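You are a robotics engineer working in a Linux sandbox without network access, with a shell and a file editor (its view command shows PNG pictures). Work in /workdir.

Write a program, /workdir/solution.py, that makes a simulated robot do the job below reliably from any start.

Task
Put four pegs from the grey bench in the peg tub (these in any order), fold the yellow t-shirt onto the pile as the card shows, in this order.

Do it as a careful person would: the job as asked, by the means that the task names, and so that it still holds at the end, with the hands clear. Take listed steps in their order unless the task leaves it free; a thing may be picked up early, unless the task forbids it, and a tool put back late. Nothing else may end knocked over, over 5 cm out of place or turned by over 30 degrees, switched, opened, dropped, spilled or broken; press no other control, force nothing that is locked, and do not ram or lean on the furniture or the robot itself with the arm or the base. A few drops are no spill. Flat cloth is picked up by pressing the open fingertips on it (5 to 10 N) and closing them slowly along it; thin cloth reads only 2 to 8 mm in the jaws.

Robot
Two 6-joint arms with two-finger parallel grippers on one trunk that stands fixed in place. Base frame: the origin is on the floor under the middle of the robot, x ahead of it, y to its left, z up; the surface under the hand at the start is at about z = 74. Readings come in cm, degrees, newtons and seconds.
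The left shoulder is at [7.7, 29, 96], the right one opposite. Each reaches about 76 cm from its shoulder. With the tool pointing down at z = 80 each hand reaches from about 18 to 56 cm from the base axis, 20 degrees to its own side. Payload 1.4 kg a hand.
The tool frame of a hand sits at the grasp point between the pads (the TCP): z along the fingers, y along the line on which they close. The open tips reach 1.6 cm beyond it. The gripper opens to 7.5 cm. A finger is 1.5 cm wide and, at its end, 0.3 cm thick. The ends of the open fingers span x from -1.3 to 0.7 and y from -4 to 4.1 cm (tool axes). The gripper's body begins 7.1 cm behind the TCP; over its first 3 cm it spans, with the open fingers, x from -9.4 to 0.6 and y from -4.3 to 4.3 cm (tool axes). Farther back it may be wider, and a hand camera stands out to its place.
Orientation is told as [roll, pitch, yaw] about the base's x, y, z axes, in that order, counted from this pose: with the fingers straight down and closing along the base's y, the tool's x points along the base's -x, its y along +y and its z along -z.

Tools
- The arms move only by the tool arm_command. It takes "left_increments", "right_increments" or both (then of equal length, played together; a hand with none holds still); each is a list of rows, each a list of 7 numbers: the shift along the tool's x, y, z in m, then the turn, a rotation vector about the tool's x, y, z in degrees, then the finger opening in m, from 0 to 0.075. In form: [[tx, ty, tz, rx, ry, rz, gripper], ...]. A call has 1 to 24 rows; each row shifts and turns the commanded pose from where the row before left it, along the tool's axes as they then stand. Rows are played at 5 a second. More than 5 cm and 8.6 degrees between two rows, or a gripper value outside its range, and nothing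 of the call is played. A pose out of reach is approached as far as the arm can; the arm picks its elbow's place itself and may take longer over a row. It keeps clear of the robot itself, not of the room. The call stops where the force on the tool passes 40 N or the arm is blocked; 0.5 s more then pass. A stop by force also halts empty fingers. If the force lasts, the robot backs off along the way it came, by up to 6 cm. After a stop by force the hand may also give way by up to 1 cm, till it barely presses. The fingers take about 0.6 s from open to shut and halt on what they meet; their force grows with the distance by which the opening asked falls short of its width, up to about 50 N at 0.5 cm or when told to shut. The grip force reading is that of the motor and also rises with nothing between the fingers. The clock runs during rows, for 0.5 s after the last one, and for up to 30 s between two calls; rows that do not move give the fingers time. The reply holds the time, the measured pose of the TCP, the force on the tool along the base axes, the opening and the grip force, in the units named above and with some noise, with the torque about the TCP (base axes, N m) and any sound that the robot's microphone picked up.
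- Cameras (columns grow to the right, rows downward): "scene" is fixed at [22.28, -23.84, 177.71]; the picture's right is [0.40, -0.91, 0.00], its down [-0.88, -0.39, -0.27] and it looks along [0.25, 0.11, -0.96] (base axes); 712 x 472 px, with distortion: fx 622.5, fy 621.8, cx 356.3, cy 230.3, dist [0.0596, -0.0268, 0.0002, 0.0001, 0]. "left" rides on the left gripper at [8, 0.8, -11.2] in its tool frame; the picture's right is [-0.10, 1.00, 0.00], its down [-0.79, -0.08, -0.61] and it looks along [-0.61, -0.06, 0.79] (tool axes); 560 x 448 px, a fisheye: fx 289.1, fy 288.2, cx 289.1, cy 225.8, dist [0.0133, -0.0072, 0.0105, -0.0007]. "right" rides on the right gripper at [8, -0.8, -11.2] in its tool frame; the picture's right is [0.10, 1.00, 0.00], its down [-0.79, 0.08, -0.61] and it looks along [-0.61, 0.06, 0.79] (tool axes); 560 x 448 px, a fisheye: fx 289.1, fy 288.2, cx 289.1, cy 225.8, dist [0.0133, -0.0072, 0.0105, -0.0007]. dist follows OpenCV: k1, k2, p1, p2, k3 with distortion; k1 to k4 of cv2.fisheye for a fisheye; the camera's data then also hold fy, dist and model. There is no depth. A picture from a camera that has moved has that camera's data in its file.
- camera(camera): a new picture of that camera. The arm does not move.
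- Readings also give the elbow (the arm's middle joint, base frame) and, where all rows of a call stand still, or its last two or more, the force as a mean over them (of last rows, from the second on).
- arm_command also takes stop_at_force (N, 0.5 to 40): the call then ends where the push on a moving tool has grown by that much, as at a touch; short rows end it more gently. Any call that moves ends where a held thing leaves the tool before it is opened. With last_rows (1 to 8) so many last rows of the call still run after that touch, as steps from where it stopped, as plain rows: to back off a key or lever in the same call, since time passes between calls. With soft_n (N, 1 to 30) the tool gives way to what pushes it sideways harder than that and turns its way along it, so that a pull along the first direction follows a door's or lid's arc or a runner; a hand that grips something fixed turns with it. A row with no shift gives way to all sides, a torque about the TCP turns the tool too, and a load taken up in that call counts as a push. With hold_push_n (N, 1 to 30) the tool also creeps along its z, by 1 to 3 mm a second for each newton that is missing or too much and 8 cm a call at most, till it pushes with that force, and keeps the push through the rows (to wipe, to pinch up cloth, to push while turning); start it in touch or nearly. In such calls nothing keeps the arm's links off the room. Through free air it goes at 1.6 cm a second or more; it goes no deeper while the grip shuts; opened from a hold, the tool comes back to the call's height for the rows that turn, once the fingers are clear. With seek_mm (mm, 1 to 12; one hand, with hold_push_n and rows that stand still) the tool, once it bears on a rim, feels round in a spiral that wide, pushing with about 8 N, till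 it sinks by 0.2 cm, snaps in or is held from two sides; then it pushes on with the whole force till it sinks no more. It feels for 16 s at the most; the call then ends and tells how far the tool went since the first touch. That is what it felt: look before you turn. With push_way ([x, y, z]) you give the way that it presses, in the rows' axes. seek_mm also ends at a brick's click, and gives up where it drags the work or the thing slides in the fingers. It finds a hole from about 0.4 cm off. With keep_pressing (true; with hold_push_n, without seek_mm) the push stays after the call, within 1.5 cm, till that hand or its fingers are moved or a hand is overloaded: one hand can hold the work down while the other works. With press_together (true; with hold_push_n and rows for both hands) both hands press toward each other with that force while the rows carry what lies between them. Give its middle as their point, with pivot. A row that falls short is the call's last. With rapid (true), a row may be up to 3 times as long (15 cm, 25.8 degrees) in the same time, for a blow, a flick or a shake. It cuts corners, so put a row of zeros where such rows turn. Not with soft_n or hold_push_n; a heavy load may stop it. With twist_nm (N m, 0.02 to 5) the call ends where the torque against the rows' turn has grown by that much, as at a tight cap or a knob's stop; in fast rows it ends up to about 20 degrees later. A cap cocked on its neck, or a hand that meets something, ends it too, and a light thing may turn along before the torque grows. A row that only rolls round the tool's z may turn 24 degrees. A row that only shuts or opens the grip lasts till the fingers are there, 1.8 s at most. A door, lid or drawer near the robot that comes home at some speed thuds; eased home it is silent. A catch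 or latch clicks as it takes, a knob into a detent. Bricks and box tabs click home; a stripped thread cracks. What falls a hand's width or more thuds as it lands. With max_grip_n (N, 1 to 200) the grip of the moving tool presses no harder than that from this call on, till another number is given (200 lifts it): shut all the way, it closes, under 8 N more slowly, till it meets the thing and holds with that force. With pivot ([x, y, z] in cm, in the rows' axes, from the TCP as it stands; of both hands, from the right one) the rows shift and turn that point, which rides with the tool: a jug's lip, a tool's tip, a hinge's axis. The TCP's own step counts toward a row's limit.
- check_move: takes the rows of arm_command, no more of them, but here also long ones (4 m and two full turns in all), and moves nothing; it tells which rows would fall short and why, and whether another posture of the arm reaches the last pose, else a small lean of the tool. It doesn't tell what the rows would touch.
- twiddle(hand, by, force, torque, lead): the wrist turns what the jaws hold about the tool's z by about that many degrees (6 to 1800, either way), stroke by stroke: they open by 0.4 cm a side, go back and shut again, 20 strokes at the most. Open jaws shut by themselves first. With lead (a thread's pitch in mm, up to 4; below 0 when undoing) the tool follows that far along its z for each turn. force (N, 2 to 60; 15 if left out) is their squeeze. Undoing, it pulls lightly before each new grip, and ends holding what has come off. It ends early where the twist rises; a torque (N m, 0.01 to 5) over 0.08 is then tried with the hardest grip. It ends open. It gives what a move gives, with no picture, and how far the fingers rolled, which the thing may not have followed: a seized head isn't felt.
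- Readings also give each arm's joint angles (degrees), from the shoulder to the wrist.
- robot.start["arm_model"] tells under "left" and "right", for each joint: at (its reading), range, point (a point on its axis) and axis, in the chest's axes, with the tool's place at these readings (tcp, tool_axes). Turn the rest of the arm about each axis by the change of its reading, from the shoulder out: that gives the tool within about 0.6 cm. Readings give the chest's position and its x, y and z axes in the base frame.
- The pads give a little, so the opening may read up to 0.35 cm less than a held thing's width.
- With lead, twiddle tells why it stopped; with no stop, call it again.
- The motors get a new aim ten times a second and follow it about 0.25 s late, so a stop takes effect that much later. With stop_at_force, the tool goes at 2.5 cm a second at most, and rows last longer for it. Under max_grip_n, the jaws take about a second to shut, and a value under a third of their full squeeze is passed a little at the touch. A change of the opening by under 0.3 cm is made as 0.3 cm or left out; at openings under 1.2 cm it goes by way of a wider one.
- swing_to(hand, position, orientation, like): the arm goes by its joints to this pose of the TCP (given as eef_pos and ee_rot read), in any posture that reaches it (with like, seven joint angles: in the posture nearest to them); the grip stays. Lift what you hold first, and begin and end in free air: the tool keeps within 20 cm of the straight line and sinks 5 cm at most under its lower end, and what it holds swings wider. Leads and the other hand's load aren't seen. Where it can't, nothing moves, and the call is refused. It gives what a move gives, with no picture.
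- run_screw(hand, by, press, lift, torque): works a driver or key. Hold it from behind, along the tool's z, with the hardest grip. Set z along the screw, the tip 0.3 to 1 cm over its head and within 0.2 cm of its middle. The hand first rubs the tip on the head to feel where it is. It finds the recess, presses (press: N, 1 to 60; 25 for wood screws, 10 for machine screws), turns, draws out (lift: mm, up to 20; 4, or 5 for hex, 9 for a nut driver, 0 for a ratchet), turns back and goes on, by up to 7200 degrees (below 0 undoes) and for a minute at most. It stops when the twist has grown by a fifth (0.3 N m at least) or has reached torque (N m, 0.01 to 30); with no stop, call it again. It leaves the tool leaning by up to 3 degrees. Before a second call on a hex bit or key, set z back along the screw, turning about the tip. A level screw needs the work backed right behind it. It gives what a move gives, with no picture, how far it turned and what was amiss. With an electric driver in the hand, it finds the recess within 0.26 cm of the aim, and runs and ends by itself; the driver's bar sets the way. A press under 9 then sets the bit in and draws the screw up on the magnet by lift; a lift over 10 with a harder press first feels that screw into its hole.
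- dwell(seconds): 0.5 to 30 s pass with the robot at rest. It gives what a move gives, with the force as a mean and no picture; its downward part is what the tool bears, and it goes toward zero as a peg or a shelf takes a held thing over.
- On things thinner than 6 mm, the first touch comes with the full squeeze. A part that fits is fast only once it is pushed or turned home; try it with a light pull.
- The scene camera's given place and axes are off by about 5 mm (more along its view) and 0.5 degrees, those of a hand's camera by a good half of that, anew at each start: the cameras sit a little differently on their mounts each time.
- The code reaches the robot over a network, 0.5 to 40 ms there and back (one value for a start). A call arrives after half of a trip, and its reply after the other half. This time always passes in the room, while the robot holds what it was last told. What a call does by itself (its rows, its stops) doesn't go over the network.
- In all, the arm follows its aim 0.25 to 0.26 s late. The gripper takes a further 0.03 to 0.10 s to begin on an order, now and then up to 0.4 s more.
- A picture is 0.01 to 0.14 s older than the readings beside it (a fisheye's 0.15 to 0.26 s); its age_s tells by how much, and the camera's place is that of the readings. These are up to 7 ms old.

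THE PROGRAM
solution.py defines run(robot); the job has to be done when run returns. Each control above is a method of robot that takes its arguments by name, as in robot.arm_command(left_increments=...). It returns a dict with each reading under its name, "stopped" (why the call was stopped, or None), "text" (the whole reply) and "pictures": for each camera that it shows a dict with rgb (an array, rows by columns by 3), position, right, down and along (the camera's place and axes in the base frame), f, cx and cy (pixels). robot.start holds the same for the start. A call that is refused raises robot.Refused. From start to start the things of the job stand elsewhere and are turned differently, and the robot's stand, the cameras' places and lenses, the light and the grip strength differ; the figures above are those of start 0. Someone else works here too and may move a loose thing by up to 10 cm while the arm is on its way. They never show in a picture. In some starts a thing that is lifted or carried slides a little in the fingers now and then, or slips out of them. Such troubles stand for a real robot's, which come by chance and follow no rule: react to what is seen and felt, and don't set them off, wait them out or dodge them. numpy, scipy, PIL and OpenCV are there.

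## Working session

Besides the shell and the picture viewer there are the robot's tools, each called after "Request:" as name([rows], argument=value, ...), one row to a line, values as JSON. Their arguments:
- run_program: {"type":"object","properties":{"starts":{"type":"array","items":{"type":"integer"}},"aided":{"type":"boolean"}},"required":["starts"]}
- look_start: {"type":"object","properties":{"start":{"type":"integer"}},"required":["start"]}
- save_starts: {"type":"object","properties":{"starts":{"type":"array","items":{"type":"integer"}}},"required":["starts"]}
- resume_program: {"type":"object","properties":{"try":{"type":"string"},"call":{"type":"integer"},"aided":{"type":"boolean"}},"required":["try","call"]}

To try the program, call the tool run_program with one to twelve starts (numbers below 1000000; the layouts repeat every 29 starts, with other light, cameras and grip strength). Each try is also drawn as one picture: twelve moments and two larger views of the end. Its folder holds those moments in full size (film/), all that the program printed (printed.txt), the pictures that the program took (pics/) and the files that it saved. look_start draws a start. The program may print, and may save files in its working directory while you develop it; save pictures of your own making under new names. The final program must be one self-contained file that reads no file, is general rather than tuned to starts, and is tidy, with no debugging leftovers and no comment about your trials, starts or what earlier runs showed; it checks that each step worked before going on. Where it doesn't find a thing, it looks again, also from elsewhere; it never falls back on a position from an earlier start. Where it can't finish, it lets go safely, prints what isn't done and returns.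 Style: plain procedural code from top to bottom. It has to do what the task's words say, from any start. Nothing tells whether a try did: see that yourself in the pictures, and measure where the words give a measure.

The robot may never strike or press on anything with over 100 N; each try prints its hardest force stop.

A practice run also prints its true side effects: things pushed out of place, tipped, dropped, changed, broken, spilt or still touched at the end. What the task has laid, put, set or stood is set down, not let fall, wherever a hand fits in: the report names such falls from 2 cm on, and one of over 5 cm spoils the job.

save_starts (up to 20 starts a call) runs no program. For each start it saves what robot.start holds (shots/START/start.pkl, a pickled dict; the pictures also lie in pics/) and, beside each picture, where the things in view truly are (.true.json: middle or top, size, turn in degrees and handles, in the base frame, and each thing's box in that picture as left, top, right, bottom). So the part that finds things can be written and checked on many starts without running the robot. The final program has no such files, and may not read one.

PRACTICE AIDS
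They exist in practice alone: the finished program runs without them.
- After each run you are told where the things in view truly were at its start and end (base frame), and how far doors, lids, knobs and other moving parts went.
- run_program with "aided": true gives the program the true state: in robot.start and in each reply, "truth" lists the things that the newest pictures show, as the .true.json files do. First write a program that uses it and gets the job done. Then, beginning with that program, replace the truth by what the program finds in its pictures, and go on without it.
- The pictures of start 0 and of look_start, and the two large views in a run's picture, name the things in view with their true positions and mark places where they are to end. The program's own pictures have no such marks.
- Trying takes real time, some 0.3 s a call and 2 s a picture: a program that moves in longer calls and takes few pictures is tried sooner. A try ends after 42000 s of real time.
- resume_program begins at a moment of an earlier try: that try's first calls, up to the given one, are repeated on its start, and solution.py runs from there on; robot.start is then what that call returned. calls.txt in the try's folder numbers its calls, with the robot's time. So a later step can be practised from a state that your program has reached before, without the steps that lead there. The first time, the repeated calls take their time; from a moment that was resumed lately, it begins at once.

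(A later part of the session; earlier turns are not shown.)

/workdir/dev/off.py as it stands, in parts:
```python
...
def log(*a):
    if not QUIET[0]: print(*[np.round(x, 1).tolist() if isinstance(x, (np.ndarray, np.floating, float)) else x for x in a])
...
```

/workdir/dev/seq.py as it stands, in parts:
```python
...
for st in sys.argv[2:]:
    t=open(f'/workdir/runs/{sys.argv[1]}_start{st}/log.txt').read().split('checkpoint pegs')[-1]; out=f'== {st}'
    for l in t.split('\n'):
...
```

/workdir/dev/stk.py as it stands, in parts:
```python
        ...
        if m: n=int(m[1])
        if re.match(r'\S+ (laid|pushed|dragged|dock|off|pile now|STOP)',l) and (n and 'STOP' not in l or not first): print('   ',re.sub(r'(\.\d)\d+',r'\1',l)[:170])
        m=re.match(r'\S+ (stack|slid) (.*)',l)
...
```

Request:
run_program(starts=[262,273,276,270,261,267,280,255], aided=true)

```text
start 262: the program ran to its end; ended at 573 s after 422 calls; force stops 0; side effects: wash pile was pushed out of place; wash pile is still touched; picture: runs/054_start262/film.png
truly, at the start (base frame, cm): peg middle [68.5, -7.5, 74.8], turned -54.0 degrees; peg tub middle [52.6, -13.1, 76.3], turned -148.0 degrees; peg middle [38.6, 0.4, 74.8], turned -15.0 degrees; peg middle [33.0, -13.2, 74.8], turned -1.0 degrees; peg middle [48.5, 5.4, 74.8], turned -8.0 degrees; yellow t-shirt middle [56.3, -35.1, 76.2], its own corners (two of the hem, then the upper outer ends) [[51.2, -37.3, 74.3], [56.8, -34.6, 74.2], [59.4, -41.4, 74.1], [52.3, -23.5, 74.2]], the middle of its top edge [61.0, -31.8, 74.2], 22% lying open
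truly, at the end (base frame, cm): peg tub middle [73.6, 21.9, 76.3], turned -147.0 degrees; peg middle [74.3, 20.0, 75.2], turned 20.0 degrees; peg middle [72.9, 24.0, 76.8], turned 16.0 degrees; peg middle [72.7, 21.8, 75.9], turned 11.0 degrees; yellow t-shirt middle [56.5, -1.7, 75.8], its own corners (two of the hem, then the upper outer ends) [[58.2, -7.9, 74.2], [54.2, -4.2, 74.2], [54.9, 5.7, 74.1], [41.7, -2.9, 74.1]], the middle of its top edge [48.1, 10.3, 74.8], 31% lying open; folded green t-shirt middle [47.3, -44.5, 76.8], turned -98.0 degrees; folded blue t-shirt middle [47.3, -49.0, 75.0], turned -97.0 degrees; folding card middle [79.4, -40.9, 87.3], turned -79.0 degrees

start 273: the program ran to its end; ended at 549 s after 406 calls; force stops 2, the hardest at 40 N; side effects: wash pile was pushed out of place; picture: runs/054_start273/film.png
truly, at the start (base frame, cm): peg middle [41.0, -2.9, 74.8], turned 29.0 degrees; peg tub middle [68.2, 3.5, 76.3], turned -162.0 degrees; peg middle [46.5, -10.3, 74.8], turned 172.0 degrees; peg middle [42.1, 7.0, 74.8], turned 8.0 degrees; peg middle [45.5, 14.6, 74.8], turned -25.0 degrees; yellow t-shirt middle [53.2, -33.0, 76.2], its own corners (two of the hem, then the upper outer ends) [[47.9, -34.6, 74.3], [53.7, -32.4, 74.2], [55.7, -39.5, 74.1], [50.3, -21.0, 74.2]], the middle of its top edge [58.2, -30.0, 74.2], 22% lying open
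truly, at the end (base frame, cm): peg middle [67.0, 34.5, 75.2], turned -9.0 degrees; peg tub middle [67.1, 32.8, 76.3], turned -157.0 degrees; peg middle [67.3, 31.9, 75.2], turned -12.0 degrees; peg middle [66.6, 34.4, 76.8], turned -176.0 degrees; peg middle [66.5, 31.5, 76.8], turned -20.0 degrees; yellow t-shirt middle [57.7, -5.9, 75.7], its own corners (two of the hem, then the upper outer ends) [[53.2, -12.4, 74.5], [52.8, -4.9, 75.1], [51.9, 0.8, 74.1], [43.6, -4.1, 74.1]], the middle of its top edge [52.1, 6.6, 74.2], 29% lying open; folded green t-shirt middle [52.4, -45.3, 77.1], turned -64.0 degrees; folded blue t-shirt middle [54.6, -45.3, 75.0], turned -66.0 degrees; folding card middle [89.1, -23.6, 87.3], turned -88.0 degrees

start 276: the program ran to its end; ended at 402 s after 288 calls; force stops 0; side effects: wash pile was pushed out of place; picture: runs/054_start276/film.png
truly, at the start (base frame, cm): peg middle [41.6, 3.1, 74.8], turned 22.0 degrees; peg tub middle [60.8, 19.2, 76.3], turned 124.0 degrees; peg middle [43.6, 22.1, 74.8], turned -4.0 degrees; peg middle [51.1, -5.3, 74.8], turned -164.0 degrees; peg middle [44.8, 17.5, 74.8], turned 16.0 degrees; yellow t-shirt middle [53.5, -18.7, 76.2], its own corners (two of the hem, then the upper outer ends) [[49.2, -22.1, 74.3], [53.8, -18.0, 74.2], [58.2, -23.9, 74.1], [46.5, -8.6, 74.2]], the middle of its top edge [57.1, -14.1, 74.2], 22% lying open
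truly, at the end (base frame, cm): peg middle [60.6, 38.5, 75.2], turned 161.0 degrees; peg tub middle [59.7, 36.5, 76.3], turned 118.0 degrees; peg middle [59.2, 34.5, 75.2], turned -11.0 degrees; peg middle [60.0, 37.0, 75.2], turned -19.0 degrees; peg middle [59.8, 35.7, 76.7], turned -17.0 degrees; yellow t-shirt middle [58.0, -5.4, 76.2], its own corners (two of the hem, then the upper outer ends) [[59.0, -11.0, 75.6], [59.1, -9.0, 74.2], [58.0, 9.6, 74.1], [57.6, -14.6, 74.1]], the middle of its top edge [52.2, 2.2, 74.2], 26% lying open; folded green t-shirt middle [55.3, -46.3, 77.1], turned -57.0 degrees; folded blue t-shirt middle [55.3, -47.1, 75.0], turned -58.0 degrees; folding card middle [80.9, -14.0, 87.3], turned -93.0 degrees

start 270: the program ran to its end; ended at 595 s after 419 calls; force stops 0; side effects: wash pile is still touched; picture: runs/054_start270/film.png
truly, at the start (base frame, cm): peg middle [40.2, -1.7, 74.8], turned 25.0 degrees; peg tub middle [34.9, -12.8, 76.3], turned 95.0 degrees; peg middle [41.0, 19.5, 74.8], turned 12.0 degrees; peg middle [30.9, -0.5, 74.8], turned 15.0 degrees; peg middle [52.1, 11.6, 74.8], turned -124.0 degrees; yellow t-shirt middle [44.8, -33.7, 76.2], its own corners (two of the hem, then the upper outer ends) [[41.0, -37.7, 74.3], [45.0, -33.0, 74.2], [50.2, -38.2, 74.1], [36.5, -24.6, 74.2]], the middle of its top edge [47.8, -28.7, 74.2], 22% lying open; folded green t-shirt middle [45.1, -58.1, 77.1], turned -93.0 degrees; folded blue t-shirt middle [45.0, -59.2, 75.0], turned -96.0 degrees
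truly, at the end (base frame, cm): peg middle [69.2, 28.2, 75.2], turned 113.0 degrees; peg tub middle [67.3, 27.6, 76.3], turned 88.0 degrees; peg middle [65.2, 27.2, 75.2], turned -77.0 degrees; peg middle [69.1, 28.3, 76.8], turned 104.0 degrees; peg middle [66.7, 28.0, 75.2], turned -76.0 degrees; yellow t-shirt middle [50.2, 4.8, 75.7], its own corners (two of the hem, then the upper outer ends) [[54.0, 0.9, 74.2], [47.2, 17.6, 74.6], [33.5, 18.1, 75.4], [58.2, -0.3, 74.1]], the middle of its top edge [43.8, 9.9, 74.7], 34% lying open; folded green t-shirt middle [44.1, -56.0, 76.8], turned -93.0 degrees; folded blue t-shirt middle [44.0, -56.8, 75.0], turned -93.0 degrees; folding card middle [75.0, -35.7, 87.3], turned -85.0 degrees

start 261: the program ran to its end; ended at 495 s after 352 calls; force stops 0; side effects: wash pile was pushed out of place; picture: runs/054_start261/film.png
truly, at the start (base frame, cm): peg middle [39.5, -3.7, 74.8], turned -45.0 degrees; peg tub middle [59.6, 7.1, 76.3], turned 25.0 degrees; peg middle [34.8, 4.5, 74.8], turned -1.0 degrees; peg middle [43.5, 14.0, 74.8], turned 28.0 degrees; peg middle [33.0, 10.7, 74.8], turned 17.0 degrees; yellow t-shirt middle [53.1, -33.8, 76.2], its own corners (two of the hem, then the upper outer ends) [[49.2, -37.7, 74.3], [53.3, -33.1, 74.2], [58.3, -38.5, 74.1], [45.1, -24.5, 74.2]], the middle of its top edge [56.2, -29.0, 74.2], 22% lying open
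truly, at the end (base frame, cm): peg middle [65.1, 28.4, 75.2], turned -28.0 degrees; peg tub middle [64.7, 26.9, 76.3], turned 22.0 degrees; peg middle [64.2, 26.0, 75.2], turned -25.0 degrees; peg middle [65.3, 28.5, 76.8], turned -31.0 degrees; peg middle [64.2, 25.6, 76.8], turned -27.0 degrees; yellow t-shirt middle [47.0, -0.3, 75.7], its own corners (two of the hem, then the upper outer ends) [[52.2, -8.0, 74.2], [46.4, 15.6, 75.2], [33.5, 15.8, 74.8], [53.5, -8.9, 74.1]], the middle of its top edge [48.1, 6.7, 74.2], 35% lying open; folded green t-shirt middle [48.7, -35.6, 77.1], turned -70.0 degrees; folded blue t-shirt middle [48.9, -36.3, 75.0], turned -73.0 degrees; folding card middle [81.1, -25.4, 87.3], turned -76.0 degrees

start 267: the program ran to its end; ended at 475 s after 345 calls; force stops 4, the hardest at 78 N; side effects: none; picture: runs/054_start267/film.png
truly, at the start (base frame, cm): peg middle [39.4, 22.2, 74.8], turned 3.0 degrees; peg tub middle [68.9, 15.8, 76.3], turned 2.0 degrees; peg middle [34.0, 31.6, 74.8], turned -5.0 degrees; peg middle [50.3, 36.9, 74.8], turned 57.0 degrees; peg middle [49.0, 8.5, 74.8], turned -23.0 degrees; yellow t-shirt middle [58.4, -14.6, 76.2], its own corners (two of the hem, then the upper outer ends) [[53.6, -17.4, 74.3], [58.7, -14.0, 74.2], [62.3, -20.4, 74.1], [52.8, -3.6, 74.2]], the middle of its top edge [62.6, -10.6, 74.2], 22% lying open
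truly, at the end (base frame, cm): peg middle [65.4, 49.0, 75.2], turned -13.0 degrees; peg tub middle [65.7, 47.9, 76.3], turned 7.0 degrees; peg middle [66.0, 46.9, 75.2], turned -8.0 degrees; peg middle [65.3, 49.1, 76.8], turned -17.0 degrees; peg middle [65.1, 46.5, 76.8], turned -17.0 degrees; yellow t-shirt middle [47.1, -1.5, 75.7], its own corners (two of the hem, then the upper outer ends) [[47.9, -7.5, 74.8], [45.9, -4.1, 74.2], [49.3, 6.5, 74.1], [33.6, -1.3, 74.1]], the middle of its top edge [42.2, 11.5, 75.3], 34% lying open; folded green t-shirt middle [51.3, -43.0, 77.1], turned -85.0 degrees; folded blue t-shirt middle [51.5, -43.4, 75.0], turned -87.0 degrees

start 280: the program ran to its end; ended at 553 s after 395 calls; force stops 0; side effects: wash pile was pushed out of place; picture: runs/054_start280/film.png
truly, at the start (base frame, cm): peg middle [51.3, 19.7, 74.8], turned 132.0 degrees; peg tub middle [49.3, 1.1, 76.3], turned -68.0 degrees; peg middle [38.5, 23.5, 74.8], turned -15.0 degrees; peg middle [32.8, 15.8, 74.8], turned 25.0 degrees; peg middle [35.0, 7.7, 74.8], turned -34.0 degrees; yellow t-shirt middle [49.5, -28.4, 76.2], its own corners (two of the hem, then the upper outer ends) [[44.1, -29.8, 74.3], [50.0, -27.9, 74.2], [51.6, -35.1, 74.1], [47.3, -16.3, 74.2]], the middle of its top edge [54.6, -25.8, 74.2], 22% lying open
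truly, at the end (base frame, cm): peg middle [68.0, 33.8, 75.2], turned 16.0 degrees; peg tub middle [68.5, 31.9, 76.3], turned -77.0 degrees; peg middle [67.7, 30.1, 75.2], turned -21.0 degrees; peg middle [68.7, 32.4, 76.5], turned 145.0 degrees; peg middle [65.2, 30.1, 78.4], turned -85.0 degrees; yellow t-shirt middle [46.3, 7.4, 75.3], its own corners (two of the hem, then the upper outer ends) [[48.7, 15.6, 77.6], [30.1, 19.1, 74.2], [36.5, 25.2, 75.0], [54.5, -9.7, 76.1]], the middle of its top edge [50.4, 13.1, 75.6], 41% lying open; folded green t-shirt middle [47.1, -47.5, 77.1], turned -86.0 degrees; folded blue t-shirt middle [47.3, -48.1, 75.0], turned -87.0 degrees; folding card middle [76.9, -13.4, 87.3], turned -84.0 degrees

start 255: the program ran to its end; ended at 377 s after 259 calls; force stops 0; side effects: wash pile was pushed out of place; wash pile is still touched; picture: runs/054_start255/film.png
truly, at the start (base frame, cm): peg middle [53.8, -0.9, 74.8], turned 29.0 degrees; peg tub middle [44.5, 16.0, 76.3], turned -90.0 degrees; peg middle [30.0, 23.8, 74.8], turned -14.0 degrees; peg middle [32.8, 10.3, 74.8], turned 92.0 degrees; peg middle [41.6, 27.3, 74.8], turned -176.0 degrees; yellow t-shirt middle [48.2, -28.5, 76.2], its own corners (two of the hem, then the upper outer ends) [[42.7, -29.5, 74.3], [48.7, -28.1, 74.2], [49.8, -35.4, 74.1], [46.9, -16.3, 74.2]], the middle of its top edge [53.5, -26.3, 74.2], 22% lying open
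truly, at the end (base frame, cm): peg middle [64.2, 40.2, 75.2], turned 175.0 degrees; peg tub middle [63.9, 38.1, 76.3], turned -77.0 degrees; peg middle [64.1, 36.2, 75.2], turned 7.0 degrees; peg middle [64.0, 40.5, 76.8], turned -6.0 degrees; peg middle [63.1, 38.0, 75.9], turned -178.0 degrees; yellow t-shirt middle [42.9, 10.3, 75.4], its own corners (two of the hem, then the upper outer ends) [[47.2, 19.5, 75.6], [26.0, 21.6, 74.3], [32.5, 27.1, 75.1], [50.6, -6.3, 76.9]], the middle of its top edge [48.9, 16.1, 74.2], 40% lying open; folded green t-shirt middle [45.2, -40.8, 76.8], turned -67.0 degrees; folded blue t-shirt middle [45.4, -41.8, 75.0], turned -70.0 degrees; folding card middle [76.1, -26.3, 87.3], turned -97.0 degrees
```

```bash
cd /workdir; cat > dev/p2.py <<'E'
from off import *
for st in sys.argv[2:]:
    print('==',st); out=''
    for l in open(f'runs/{sys.argv[1]}_start{st}/log.txt').read().split('\n'):
        l=re.sub(r'(\.\d)\d+',r'\1',l); w=l.split(' ')
        if len(w)<2: continue
        if w[1]=='dragged' and w[2]!='home': out+=f'\n {w[0].split("/")[1]} D{w[4]}'
        elif w[1]=='found': out+=f'\n {w[0].split("/")[1]} P found {w[2]} b{w[3]} z'
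        elif w[1]=='stage': out+=f' {eval(w[2])[2]}/{float(w[3]):.0f}'
        elif w[1]=='pushed': out+=f' sw{eval(w[3])[4]:.0f} r{eval(w[3])[5]:.0f}'
        elif w[1]=='STOP': out+=' STOP '+l[l.index('STOP')+20:][:75]
        elif w[1]=='slid' and "'gree'" in l and "'blue'" in l:
            T=eval('['+l.split('slid ',1)[1].replace(') (','),(')+']'); g,b=T[:2]; out+=f' g{g[1][:2]} {g[2]+90:.0f} b-g{(np.array(b[1])-g[1])[:2].round(1).tolist()} {b[2]-g[2]:.0f}'
        elif w[1] in('at','dragged') or 'Error' in l or 'Trouble' in l: out+='\n  '+l[-100:]
    print(out)
E
python3 dev/p2.py 054 262 273 276 270 261 267 280 255
```

```text
== 262

 857 D[-0.8,16.0] g[50.7, -58.6] -3 b-g[-0.2, -1.2] -3
 874 D[-1.9,15.9] g[49.9, -43.9] 17 b-g[0.5, -1.3] -4
 893 D[-2.7,12.0] g[48.1, -33.7] 18 b-g[0.5, -1.4] -4
 905 P found -0.8 b0 z 0.1/-4 0.1/-2 0.2/-1 0.1/2 0.2/2 0.2/2 sw112 r-80 g[50.5, -47.6] -4 b-g[-0.1, -1.0] 0
 928 P found -0.9 b0 z 0.2/-3 0.2/-2 0.1/-2 0.1/-2 0.3/2 0.3/3 sw112 r-81 g[50.4, -60.7] -4 b-g[-0.1, -1.1] 0
 950 P found -1.0 b0 z 0.2/-2 0.4/2 0.4/3 0.3/2 0.4/1 0.4/4 sw112 r-99 g[49.1, -72.9] -16 b-g[-0.2, -1.0] 0
  396:542/964 at home [48.5,-71.9,-13.2,20.4,17.2] [48.9,-72.0,-21.2,20.4,17.1]
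 974 D[-1.6,15.9] g[49.2, -58.5] -3 b-g[0.0, -0.8] 0
 988 D[-2.5,15.8] g[47.3, -44.5] -8 b-g[0.0, -4.5] 1
      if time.time() - T0 > LIMIT: raise TimeoutError
== 273

 792 D[-6.6,14.6] g[52.6, -45.0] 13 b-g[3.6, -7.9] -11
 807 D[-7.0,12.4] g[45.7, -33.3] 14 b-g[7.4, -10.7] -5
 823 P found -0.6 b0 z -0.0/-3 -0.1/1 -0.2/0 -0.0/-2 -0.1/-3 -0.0/2 sw134 r110 g[51.8, -45.4] 33 b-g[2.0, 0.3] -23
 843 P found -1.0 b0 z -0.0/1 STOP 3 (right hand): the force on the tool passed its limit at 40 N (the reading sw130 r53 g[51.8, -45.4] 33 b-g[2.0, 0.3] -23
 858 P found -1.0 b0 z 0.0/0 STOP 3 (right hand): the force on the tool passed its limit at 40 N (the reading sw130 r53 g[51.8, -45.4] 33 b-g[2.0, 0.3] -23
 872 P found -1.0 b0 z -0.0/-1 -0.0/2 -0.0/3 -0.0/3 -0.0/3 -0.0/2 sw130 r53 g[56.0, -58.5] 7 b-g[1.4, 0.6] -7
  324:441/887 at home [56.5,-57.1,10.3,20.9,17.3] [57.7,-56.5,-2.7,20.5,17.2]
 898 D[-6.3,14.7] g[50.3, -45.8] -10 b-g[1.3, -0.1] -7
 913 D[-5.9,14.9] g[46.2, -32.4] -6 b-g[1.4, -0.3] -7
 928 D[6.6,-14.6] g[51.4, -46.1] -4 b-g[1.4, -0.4] -7
 944 D[6.1,-11.7] g[56.8, -57.0] -4 b-g[1.4, -0.4] -6
  364:494/948 dragged home [57.3,-55.5,0.0,20.8,17.2] [57.7,-56.5,-2.7,20.5,17.2]
 957 D[-6.7,14.5] g[52.4, -43.2] 16 b-g[3.1, -2.3] -11
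 970 D[-6.9,10.6] g[47.7, -33.9] 20 b-g[3.3, -2.0] -12
 982 P found -0.7 b0 z 0.0/-3 -0.0/2 -0.1/2 -0.1/-2 -0.1/2 -0.1/2 sw112 r-81 g[52.4, -45.3] 26 b-g[2.2, 0.0] -2
      if time.time() - T0 > LIMIT: raise TimeoutError
== 276

 961 D[-9.1,13.2] g[56.0, -45.4] 26 b-g[0.2, -1.0] -3
 973 D[-10.4,12.2] g[48.7, -34.3] 20 b-g[0.1, -0.7] -3
 985 P found -0.5 b0 z -0.1/-1 -0.0/0 -0.1/-3 -0.0/-3 -0.0/0 -0.0/2 sw136 r96 g[55.3, -46.3] 33 b-g[0.0, -0.8] -1
      if time.time() - T0 > LIMIT: raise TimeoutError
== 270

 865 D[3.3,15.7] g[47.5, -44.0] 17 b-g[0.2, -0.4] -3
 881 D[2.2,14.4] g[48.1, -31.4] 22 b-g[0.3, -0.8] -3
 894 P found -0.7 b0 z -0.0/0 -0.0/1 -0.1/1 0.1/2 0.2/1 0.2/2 sw112 r-80 g[49.4, -45.7] -21 b-g[-0.5, -0.4] -1
 915 P found -0.8 b0 z -0.0/0 0.0/2 0.0/-2 -0.0/-1 -0.1/-0 -0.1/1 sw109 r-60 g[46.2, -58.2] -10 b-g[-0.2, -1.4] 0
  367:533/930 at home [42.9,-59.8,-10.8,21.3,17.7] [41.4,-59.5,-3.8,21.1,17.5]
 941 D[0.6,16.0] g[46.7, -44.4] -1 b-g[-0.1, -0.9] -1
 954 D[-0.2,16.0] g[45.1, -30.3] -5 b-g[-0.1, -1.1] -1
 972 D[-1.0,-16.0] g[44.3, -44.5] -3 b-g[-0.1, -0.9] 0
 990 D[-0.2,-13.6] g[44.1, -56.0] -3 b-g[-0.1, -0.8] 0
  416:591/996 dragged home [40.8,-57.5,-3.4,21.2,17.7] [41.4,-59.5,-3.8,21.1,17.5]
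      if time.time() - T0 > LIMIT: raise TimeoutError
== 261

 957 D[-6.3,14.7] g[59.6, -61.4] -2 b-g[-0.2, -1.2] -3
 971 D[-6.9,14.4] g[54.9, -48.0] 18 b-g[0.3, -0.6] -2
 984 D[-8.3,13.7] g[48.7, -35.6] 20 b-g[0.2, -0.7] -3
      if time.time() - T0 > LIMIT: raise TimeoutError
== 267

 852 D[-7.6,12.2] g[50.8, -31.9] 1 b-g[0.0, -0.9] -2
 865 D[-3.3,-1.1] g[49.6, -32.2] 11 b-g[0.3, -0.3] -3
 921 P found -0.9 b0 z 0.0/-1 -0.0/3 -0.1/0 -0.1/0 -0.0/2 -0.1/-1 sw111 r-71 g[51.3, -43.0] 5 b-g[0.2, -0.4] -2 STOP 2 (right hand): the force on the tool passed its limit at 50 N (the reading sw60 r-33 g[51.3, -43.0] 5 b-g[0.2, -0.4] -2 STOP 2 (right hand): the force on the tool passed its limit at 78 N (the reading sw60 r-34 g[51.3, -43.0] 5 b-g[0.2, -0.4] -2 STOP 2 (right hand): the force on the tool passed its limit at 52 N (the reading sw60 r-33 g[51.3, -43.0] 5 b-g[0.2, -0.4] -2 STOP 2 (right hand): the force on the tool passed its limit at 71 N (the reading sw60 r-35
      if time.time() - T0 > LIMIT: raise TimeoutError
== 280

 799 D[1.2,16.0] g[47.0, -48.6] 5 b-g[0.2, -0.6] -3
 818 D[0.5,16.0] g[46.8, -34.6] 22 b-g[0.2, -0.9] -2
 835 P found -0.6 b0 z 0.1/-4 0.1/-1 0.0/2 0.3/2 0.3/2 0.2/3 sw112 r-85 g[49.1, -48.7] -12 b-g[-0.4, -1.1] -2
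 860 P found -0.5 b0 z 0.0/-1 0.1/-3 -0.0/-2 0.1/-3 0.0/-2 0.1/-3 sw111 r-72 g[46.4, -62.2] -14 b-g[-0.4, -1.1] -1
  308:448/876 at home [45.2,-63.2,-14.0,20.3,17.0] [44.7,-64.0,-15.3,20.3,17.0]
 885 D[-0.6,16.0] g[46.2, -47.8] -2 b-g[-0.2, -1.0] -1
 906 D[-1.0,16.0] g[44.4, -34.3] -6 b-g[-0.2, -1.3] -1
 925 D[0.1,8.6] g[43.8, -27.6] -4 b-g[-0.2, -1.3] -1
 946 D[0.6,-16.0] g[44.0, -42.1] -17 b-g[-0.5, -1.0] -1
 964 D[0.9,-16.0] g[45.2, -56.5] -16 b-g[-0.5, -1.0] -1
 980 D[0.6,-6.6] g[46.0, -61.9] -16 b-g[-0.5, -1.0] -1
  385:541/986 dragged home [44.8,-63.0,-15.7,20.3,17.0] [44.7,-64.0,-15.3,20.3,17.0]
 995 D[1.2,16.0] g[47.1, -47.5] 4 b-g[0.2, -0.6] -1
      if time.time() - T0 > LIMIT: raise TimeoutError
== 255

 1002 D[4.9,15.2]
      if time.time() - T0 > LIMIT: raise TimeoutError
```

```bash
cd /workdir && cat src/g_pile.py
```

```text
# ---------------------------------------------------------------- the pile

def plan_turn(fold, collar, surface, pile):
    """Postures for both hands: over the shirt's fold, on it, up to a pile's far edge, and down onto that pile."""
    middle, angle, length = pile[:2], pile[2], pile[3]
    inward, height = np.array([[-1.6, 23], [-1.6, 16.5], [4.4, 11.5], [10.4, 7], [16.4, 2.6], [length - 1.6, 1.2]]).T
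    lay = at(middle + (length / 2 - inward[:, None]) * unit(angle), state["pile_top"] + height)
    back, height = np.array([[1.1, 4], [1.1, 0.3 - PRESS], [2, 6], [4, 13], [6, 20], [7, lay[0, 2] - surface]]).T
    lift = at(fold + back[:, None] * unit(collar), surface + height)
    path = np.concatenate([lift, np.linspace(lift[-1], lay[0], 5)[1:], lay[1:]])
    ahead = angle + wrap(collar - angle, 180)
    spin, tilt = (np.interp(np.arange(len(path)), (5, 9, 13), values)[:, None]
                  for values in (vec(0, 1, 1) * (angle - ahead), (0, 0.55, 1)))
    flip, lean, last_tilt = choices((90, -90), np.arange(0, state["most_lean"] + 1, 5), (45, 35, 25))
    ways, costs = {}, {}
    for hand, side in zip(HANDS, (1, -1)):
        axes = tool(ahead + flip, lean, ahead - 90 * side)[:, None]
        axes = turned(UP * spin) @ turned(at(unit(ahead - 90), 0) * tilt * last_tilt[:, None, None]) @ axes
        tips = path[:, :2] + 6.5 * side * unit(ahead + 90 + spin[:, 0])
        tcp = at(tips - 1.6 * axes[..., :2, 2], path[:, 2] + tip_drop(axes, 0))
        ways[hand] = np.concatenate([solve(hand, tcp[:, :2], axes[:, :2]), tilted(hand, tcp[:, 2:], axes[:, 2:])], 1)
        able = headroom(hand, ways[hand]).min(1) > -0.5
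        ways[hand], costs[hand] = ways[hand][able], (lean ** 2 + 20 * (45 - last_tilt))[able]
        if not able.any():
            return None
    cost = costs["left"][:, None] + costs["right"]
    for pair in zip(*np.unravel_index(np.argsort(cost, None), cost.shape)):
        best = {hand: ways[hand][k] for hand, k in zip(HANDS, pair)}
        if gap(best).min() > 2.8:
            return [{hand: best[hand][part] for hand in HANDS} for part in (slice(2), slice(2, 10), slice(10, None))]


def can_turn(fold, collar, spare):
    """Whether both hands can lay the shirt on the pile where it stands, and could if it stood this much off."""
    offs = ((0, 0, 0), (0.6, -0.8, -1.5), (0.6, -0.8, 1.5), (-1, 0, 0))
    return all(plan_turn(fold, collar, BENCH, state["pile"] + spare * vec(*off, 0, 0)) for off in offs)


def slide_postures(hand, spots, yaws, leans, height):
    """Costs and postures of the open, level fingertips at these spots: for each row of yaws, with its best leans."""
    axes = tool(yaws[..., None], leans[:, None])
    ways = solve(hand, at(spots[:, None] - 1.6 * axes[..., :2, 2], height + tip_drop(axes, WIDE)), axes)
    cost = abs(leans[:, None]) + short_of(ways[..., 2], 35) + 0.05 * abs(ways[..., 5])
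    able = np.isfinite(cost)
    able[able] = headroom(hand, ways[able]) > -0.5
    cost[~able] = np.inf
    return cost.min(2), np.take_along_axis(ways, cost.argmin(2)[..., None, None], 2)[:, :, 0]


def easiest_slide(*task):
    """The hand and the postures that take the fingertips through such spots most easily; None if there are none."""
    options = [(cost.mean(), hand, way) for hand in HANDS for cost, way in zip(*slide_postures(hand, *task))]
    cost, hand, way = min(options, key=lambda option: option[0])
    return (hand, way) if np.isfinite(cost) else None


def pushed(piles, side, far, bend):
    """Where piles (middle and heading) get to when pushed this far toward a side, turning so many degrees a cm."""
    return piles + at(far[..., None] * unit(piles[..., 2] + side + far * bend / 2), far * bend)


def push_spots(piles, side, far, bend):
    """The pile's stages along such pushes, and the fingers' places and headings: off the middle as the pile turns."""
    stages = pushed(piles[..., None, :], side[..., None], far[..., None] * vec(0, 0, 1, 2, 3, 4) / 4, bend[..., None])
    back = np.where(side % 180, *state["pile"][[4, 3]])[..., None] / 2 + vec(4, 0, 0, 0, 0, 0)
    headings = stages[..., 2] + side[..., None]
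    spots = stages[..., :2] - back[..., None] * unit(headings) - bend[..., None, None] * unit(headings + 90)
    return stages, spots, headings


def unrest(piles):
    """What it is worth, in pushes, not to leave the pile at these places and headings."""
    off = piles - state["pile_home"][:3]
    return short_of(-norm(off[..., :2]), -1.5) + 0.12 * short_of(-abs(off[..., 2]), -8)


def pushes_from(piles):
    """About how many pushes it takes to bring the pile home from these places and headings."""
    steps = (piles - PILE_PLACES[0, 0, 0] - UP * state["pile_home"][2]) / (2, 2, 6)
    return ndimage.map_coordinates(state["pushes"], np.moveaxis(steps, -1, 0), order=1, cval=20)


def map_pushes():
    """Work out that number for every place and heading, from the pushes that the hands can make."""
    map_things(clothes=0)
    spots = GRID[6::12, 6::12]
    able = [np.isfinite(slide_postures(hand, spots.reshape(-1, 2), vec((way + 180,), (way,)), PUSH_LEANS, BENCH)[0])
            for way in range(0, 360, 15) for hand in HANDS]
    able = np.packbits(np.reshape(able, (24, 4, *spots.shape[:2])), 1)[:, 0]
    map_things()
    piles = PILE_PLACES + UP * state["pile_home"][2]
    rim = cell(placed(PILE_RIM, piles[..., :2], piles[..., 2]))
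    home = placed(PILE_RIM, state["pile_home"][:2], state["pile_home"][2])
    bench = covered(np.vstack([outline(state["bench"]), home]))
    things = (state["card"] > 0) | (norm(GRID - state["tub"]) < TUB_RADIUS)
    risk = short_of(-depth(things)[rim], 2).max(-1) + 0.5 * short_of(depth(bench)[rim], 0).max(-1)
    pushes = []
    for push in np.stack(choices(range(0, 360, 90), (2.5, 6, 12), range(-3, 4)), 1)[..., None]:
        _, spots, headings = push_spots(piles, *push)
        rows, columns = cell(spots)
        can = able[np.rint(headings / 15).astype(int) % 24, rows // 12, np.minimum(columns // 12, able.shape[2] - 1)]
        can = (np.bitwise_and.reduce(can, -1) > 0) & (risk < 4)
        pushes.append((can, pushed(piles[can], *push), 1 + 0.06 * push[2] ** 2))
    least = np.minimum(unrest(piles), 20)
    for _ in range(12):
        state["pushes"] = ndimage.gaussian_filter(least + risk.clip(0, 4), 0.55)
        for can, goals, cost in pushes:
            least[can] = np.minimum(least[can], cost + pushes_from(goals))


def plan_dock(fold, collar):
    """A near place and heading for the pile at which both hands can lay the shirt on it, with some to spare."""
    pile = state["pile"]
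    middle, angle = sampled(np.arange(-40, 41, 5.0), 40000)
    shares = np.linspace(0.2, 1, 5)[:, None]
    way = pile[:2] + (middle - pile[:2]) * shares[..., None], pile[2] + (angle - pile[2]) * shares
    way = cell(placed(PILE_RIM, *way))
    room = -depth(state["shirt"] | (state["card"] > 0) | (norm(GRID - state["tub"]) < TUB_RADIUS))[way].max((0, 2))
    hang = placed(vec((13, 6.5), (17, 10), (17, -10)), middle, angle)
    pushes = pushes_from(at(middle, angle))
    cost = norm(middle - pile[:2]) + 0.2 * abs(angle - pile[2]) + 5 * pushes + 3 * short_of(room, 3.5)
    cost += 3 * short_of(depth(state["bench"])[way][-1], 2.5).max(1)
    cost += 3 * short_of(middle[:, 0], 43 + 0.15 * abs(angle))
    cost += 0.5 * state["card"][cell(hang)].max(1) + 5 * short_of(-norm(hang[:, 0] - BASE["left"][:2]), -73)
    try:
        for state["most_lean"], most_pushes in ((40, 7), (55, 30)):
            untried = (pushes < most_pushes) & (room > 0.5)
            for _ in range(200):
                if not untried.any():
                    break
                best = np.where(untried, cost, np.inf).argmin()
                state["pile"] = np.r_[middle[best], angle[best], pile[3:]]
                map_things()
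                if can_turn(fold, collar, 2):
                    log("dock", middle[best], angle[best], cost[best], pushes[best], state["most_lean"])  #dev
                    return state["pile"][:3]
                untried &= (norm(middle - middle[best]) > 2.5) | (abs(angle - angle[best]) > 7)
    finally:
        state["pile"] = pile
        map_things()
    raise Trouble("there is no place where both hands reach the pile")


def bear_down(hand, joints, deep):
    """Press on the pile in this posture, so hard that its top shirt will take the lower one along."""
    move({hand: [shifted(hand, joints, (deep + 1.5) * UP)]}, step=2, rest=3)
    wanted = np.clip(bears(hand) + DRAG_FORCE, DRAG_FORCE + 1, 2 * DRAG_FORCE)
    log("free", lag(hand), bears(hand))  #dev
    press({hand: joints}, deep)
    for _ in range(5):
        if bears(hand) > wanted:
            break
        move({hand: [shifted(hand, aim_joints(hand), -0.25 * UP)]}, rest=2)
        log("deeper", lag(hand), bears(hand))  #dev


def drag_pile(goal, beyond):
    """Press on the pile and draw it toward a place and heading, aiming this far beyond; then look where it is.

    The farther out the arm works, the more it gives, and so the deeper it is told to go.
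    """
    middle, off, shares = state["pile"][:2], goal - state["pile"][:3], np.linspace(0, 1, 5)
    shift, spin = unit(heading(off)) * min(norm(off[:2]) + beyond, 16), np.clip(1.2 * off[2], -20, 20)
    yaw, sign = choices(np.arange(-180, 180, 10), (1, -1))
    for nearer in (0, 2, 4):
        spots = middle - nearer * unit(bearing(nearest_hand(middle), middle)) + shift * shares[:, None]
        slide = easiest_slide(spots, yaw[:, None] + spin * shares, sign[:, None] * np.arange(0, 54, 3.0),
                              state["pile_top"] - DRAG_PRESS)
        if slide:
            break
    else:
        raise Trouble("the pile is out of reach")
    hand, way = slide
    park(OTHER[hand])
    travel({hand: shifted(hand, way[0], 5 * UP)}, opening=WIDE)
    deep = DRAG_PRESS * np.clip((norm(spots - BASE[hand][:2]) / 48) ** 2.3, 1, 2.3)
    way = shifted(hand, way, UP * (DRAG_PRESS - deep[:, None]))
    try:
        bear_down(hand, way[0], deep[0])
        move({hand: shifted(hand, way[1:], aim_point(hand) - pose_of(hand, way[0])[0])}, step=2, rest=1)
    except Trouble as trouble:
        log("trouble", trouble)  #dev
        shift = shift / 2
    log("dragged", hand, middle, shift, spin, lag(hand), bears(hand))  #dev
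    rise([hand], 6)
    state["pile"] = seek(nearest_hand(middle + shift), find_pile, middle + shift, "the pile")
    tell("slid")  #dev
    map_things()


def fetch_pile(fold, collar):
    """Draw the pile to a place where both hands can lay the shirt on it, and from which it can be pushed home."""
    map_pushes()
    state["most_lean"] = 40
    if can_turn(fold, collar, 0.3):
        return
    goal = plan_dock(fold, collar)
    for attempt in range(10):
        drag_pile(goal, 1.8)
        pushes, planned = pushes_from(np.array([state["pile"][:3], goal]))
        if pushes < planned + 2 + attempt / 2 and can_turn(fold, collar, 0.3):
            return
        if norm((goal - state["pile"][:3]) * (1, 1, 0.3)) < 1.5:
            goal = plan_dock(fold, collar)
    raise Trouble("the pile could not be drawn within reach")


def see_stack():
    """The cells of the shirt that lies on the pile, but for its thin ends."""
    state["shirt"] = norm(GRID - state["pile"][:2]) < 5
    see_shirt(state["pile_top"] + 1.5)
    tell("stack")  #dev
    return opened(state["shirt"], 2)


def lies_true():
    """Whether the edges of the shirt on the pile are true to the pile's own."""
    spots = (GRID[state["shirt"]] - state["pile"][:2]) @ unit(state["pile"][2] + vec(0, 90)).T
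    log("edges of stack", spots.min(0), spots.max(0))  #dev
    return abs(np.stack([-spots.min(0), spots.max(0)]) - (FOLDED + SETTLING) / 2).max() < 2.45


def put_on_pile(fold, collar):
    """Hang the shirt from the corners of its fold and lay it on the pile, which turns it over; again if it lies off.

    The hands aim a little to the left, as the hanging shirt comes down to the right of them.
    """
    surface, target = BENCH, state["pile"] + np.r_[0.4 * unit(state["pile"][2] + 90), 0, 0, 0]
    for _ in range(3):
        planned = plan_turn(fold, collar, surface, target)
        if not planned:
            break
        plans, over, down = planned
        approach(plans, 4, surface + 1.2)
        pinch(plans, 4)
        move(over, step=3, rest=3)
        state["robot"].camera(camera="scene")  #dev
        move(down, step=2.2, rest=1)
        log("laid", *[lag(h) for h in HANDS], *[width(h) for h in HANDS])  #dev
        move({hand: [shifted(hand, aim_joints(hand), 0.5 * UP)] for hand in HANDS}, opening=PINCH, rest=2)
        back_off(dict.fromkeys(HANDS, at(-4 * unit(target[2]), 2.5)), 6)
        middle, angle = state["pile"][:2], state["pile"][2]
        off = np.percentile((GRID[see_stack()] - middle) @ unit(angle + vec(0, 90)).T, (3, 97), axis=0).mean(0)
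        surface, place = state["pile_top"], placed(off[None], middle, angle)[0]
        fold, collar = find_fold(place - 11 * unit(angle), angle)
        log("off", off, collar - angle)  #dev
        if norm(off) + 0.1 * abs(collar - angle) < 2.3:
            break
        target[:3] -= 0.8 * np.clip(np.r_[place - middle, collar - angle], (-3, -3, -8), (3, 3, 8))
    if surface == BENCH:
        raise Trouble("the folded shirt cannot be brought to the pile")


def clear_pile():
    """Lay the shirt back on the bench, if it hangs from a hand or lies on the pile, and draw the pile toward home."""
    middle, angle = state["pile"][:2], state["pile"][2]
    state["heap"] = 0
    map_things()
    spots = placed(vec(*itertools.product((-7, 0, 7), (5, -5, 0))), middle, angle)
    for _ in range(4):
        with suppress(Trouble):
            let_go()
            see_shirt(state["pile_top"] + 1.5)
            under = spots[depth(state["shirt"])[cell(spots)] > 1.5]
            if not len(under):
                break
            lay_by_one(under, itertools.repeat(angle), itertools.repeat(-90), state["pile_top"] + 0.5)
    state["pile"] = seek(nearest_hand(middle), find_pile, middle, "the pile")
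    map_things()
    for _ in range(5):
        if unrest(state["pile"][:3]) > 4:
            drag_pile(state["pile_home"][:3], 0)


def plan_push():
    """Hand, postures and last heading of the best push toward home, and the pile's place at each; else None."""
    pile = state["pile"][:3]
    side, far, bend = choices(range(0, 360, 90), np.arange(2, 14.5), np.arange(-3, 3.1, 0.5))
    stages, spots, headings = push_spots(pile, side, far, bend)
    cost = 1 + 0.06 * bend ** 2 + pushes_from(stages[:, -1])
    for best in np.argsort(cost)[:(cost < min(unrest(pile), 19)).sum()]:
        slide = easiest_slide(spots[best], headings[best] + vec((180,), (0,)), PUSH_LEANS, BENCH)
        if slide:
            return *slide, headings[best, -1], stages[best]


def feel_bench(hand, joints):
    """Lower the fingertips through this posture till they meet something; give how far above it that is."""
    move({hand: [shifted(hand, joints, 1.8 * UP)]}, step=2.5, rest=2)
    free = lag(hand)[2]
    for height in np.arange(0.5, -2.6, -0.5):
        move({hand: [shifted(hand, joints, height * UP)]}, rest=1)
        log("feel", height, lag(hand), bears(hand))  #dev
        if lag(hand)[2] > min(free, 0.4) + 0.4:
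            break
    return height + lag(hand)[2]


def push_pile(hand, way, ahead, stages):
    """Push with the fingertips just off the bench; stop if they ride up, which would part the shirts of the pile."""
    for back in (0, 2.5, 5):
        start = shifted(hand, way[0], at(-back * unit(ahead), 0))
        found = feel_bench(hand, start)
        if found < 1.2:
            break
    way = shifted(hand, np.vstack([start, way[1:]]), UP * (min(found, 1.2) + 0.2))
    log("found", found, back)  #dev
    for joints, stage in zip(way, stages):
        move({hand: [joints]}, step=2)
        state["pile"] = np.r_[stage, state["pile"][3:]]
        log("stage", lag(hand), bears(hand))  #dev
        if lag(hand)[2] > 0.75:
            return


def follow_pile(shape):
    """Find the pile by the shirt on it, whose cells have this shape in the pile's own axes."""
    map_things()
    stack = see_stack()
    turns = np.arange(-15, 15.5)
    angles = state["pile"][2] + turns
    middles = placed(-shape.mean(0)[None], GRID[stack].mean(0), angles)[:, 0]
    best = (0.06 * (turns / 15) ** 2 - stack[cell(placed(shape, middles, angles))].mean(1)).argmin()
    state["pile"] = np.r_[middles[best], angles[best], state["pile"][3:]]
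    log("pile now", state["pile"])  #dev


def push_pile_home():
    """Push the pile, with the shirt on it, by the edge of its lowest shirt back to where it stood."""
    shape = (GRID[opened(state["shirt"], 2)] - state["pile"][:2]) @ unit(state["pile"][2] + vec(0, 90)).T
    state["heap"] = 8
    for _ in range(12):
        map_things(clothes=0)
        planned = plan_push()
        map_things()
        if not planned:
            break
        hand, way, ahead, _ = planned
        park(OTHER[hand])
        travel({hand: shifted(hand, way[0], 8 * UP)}, opening=WIDE)
        with suppress(Trouble):
            push_pile(*planned)
        log("pushed", hand, way[0], ahead, planned[3][-1], lag(hand))  #dev
        back_off({hand: at(-3.5 * unit(ahead), 1)}, 8)
        follow_pile(shape)
    if unrest(state["pile"][:3]) > 3:
        raise Trouble("the pile is not back in its place")


# ---------------------------------------------------------------- the job

def stack_shirt():
    """Fold the shirt onto the pile and bring the pile home, all anew if it is not neat; tell whether it is."""
    for attempt in itertools.count(1):
        state["to do"] = ["fold the shirt", "lay it on the pile"]
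        fold, collar = fold_shirt()
        last = attempt == STACK_TRIES or state["lays"] > MOST_LAYS - 25
        state["to do"] = ["lay the shirt on the pile", "put the pile back"]
        fetch_pile(fold, collar)
        checkpoint("docked")  #dev
        try:
            put_on_pile(fold, collar)
            neat = lies_true() and lies_neat(FOLDED + SETTLING)
        except Trouble as trouble:
            log("trouble", trouble)  #dev
            if last:
                raise
            neat = False
        checkpoint("pile")  #dev
        neat = neat and not (FORCE and attempt == 1 and time.time() - T0 < FORCE)  #dev
        if neat or last:
            state["to do"] = ["put the pile back"]
            push_pile_home()
            checkpoint("home")  #dev
            neat = neat and not sticks_out()
        log("verdict", neat)  #dev
        if neat or last:
            return neat
        state["to do"] = ["fold the shirt neatly onto the pile", "put the pile back"]
        clear_pile()


def run(robot):
    robot = Counted(robot)  #dev
    wake(robot)
    state["to do"] = ["put the pegs in the tub", "fold the shirt", "lay it on the pile"]
    try:
        views = get_to_know()
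        checkpoint("known")  #dev
        stow_pegs(views)
        state["to do"].pop(0)
        state["spread"] = hem, collar = plan_spread()
        clear_tub_from(work_area(hem, collar))
        state["heap"] = 0
        map_things()
        checkpoint("pegs")  #dev
        if not stack_shirt():
            print("Not done: the shirt lies on the pile, but not as neatly as the card asks.")
        state["to do"] = ["put the tub back"]
        put_tub_back()
        state["to do"] = ["take the hands aside"]
        for hand in HANDS:
            park(hand)
    except (Trouble, robot.Refused) as trouble:
        log(traceback.format_exc())  #dev
        let_go()
        print(f"Stopped, as {trouble}. Not done: {'; '.join(state['to do'])}.")
    except Exception:  #dev
        log(traceback.format_exc())  #dev
    pickle.dump(state.get("views"), open("views.pkl", "wb"))  #dev
```

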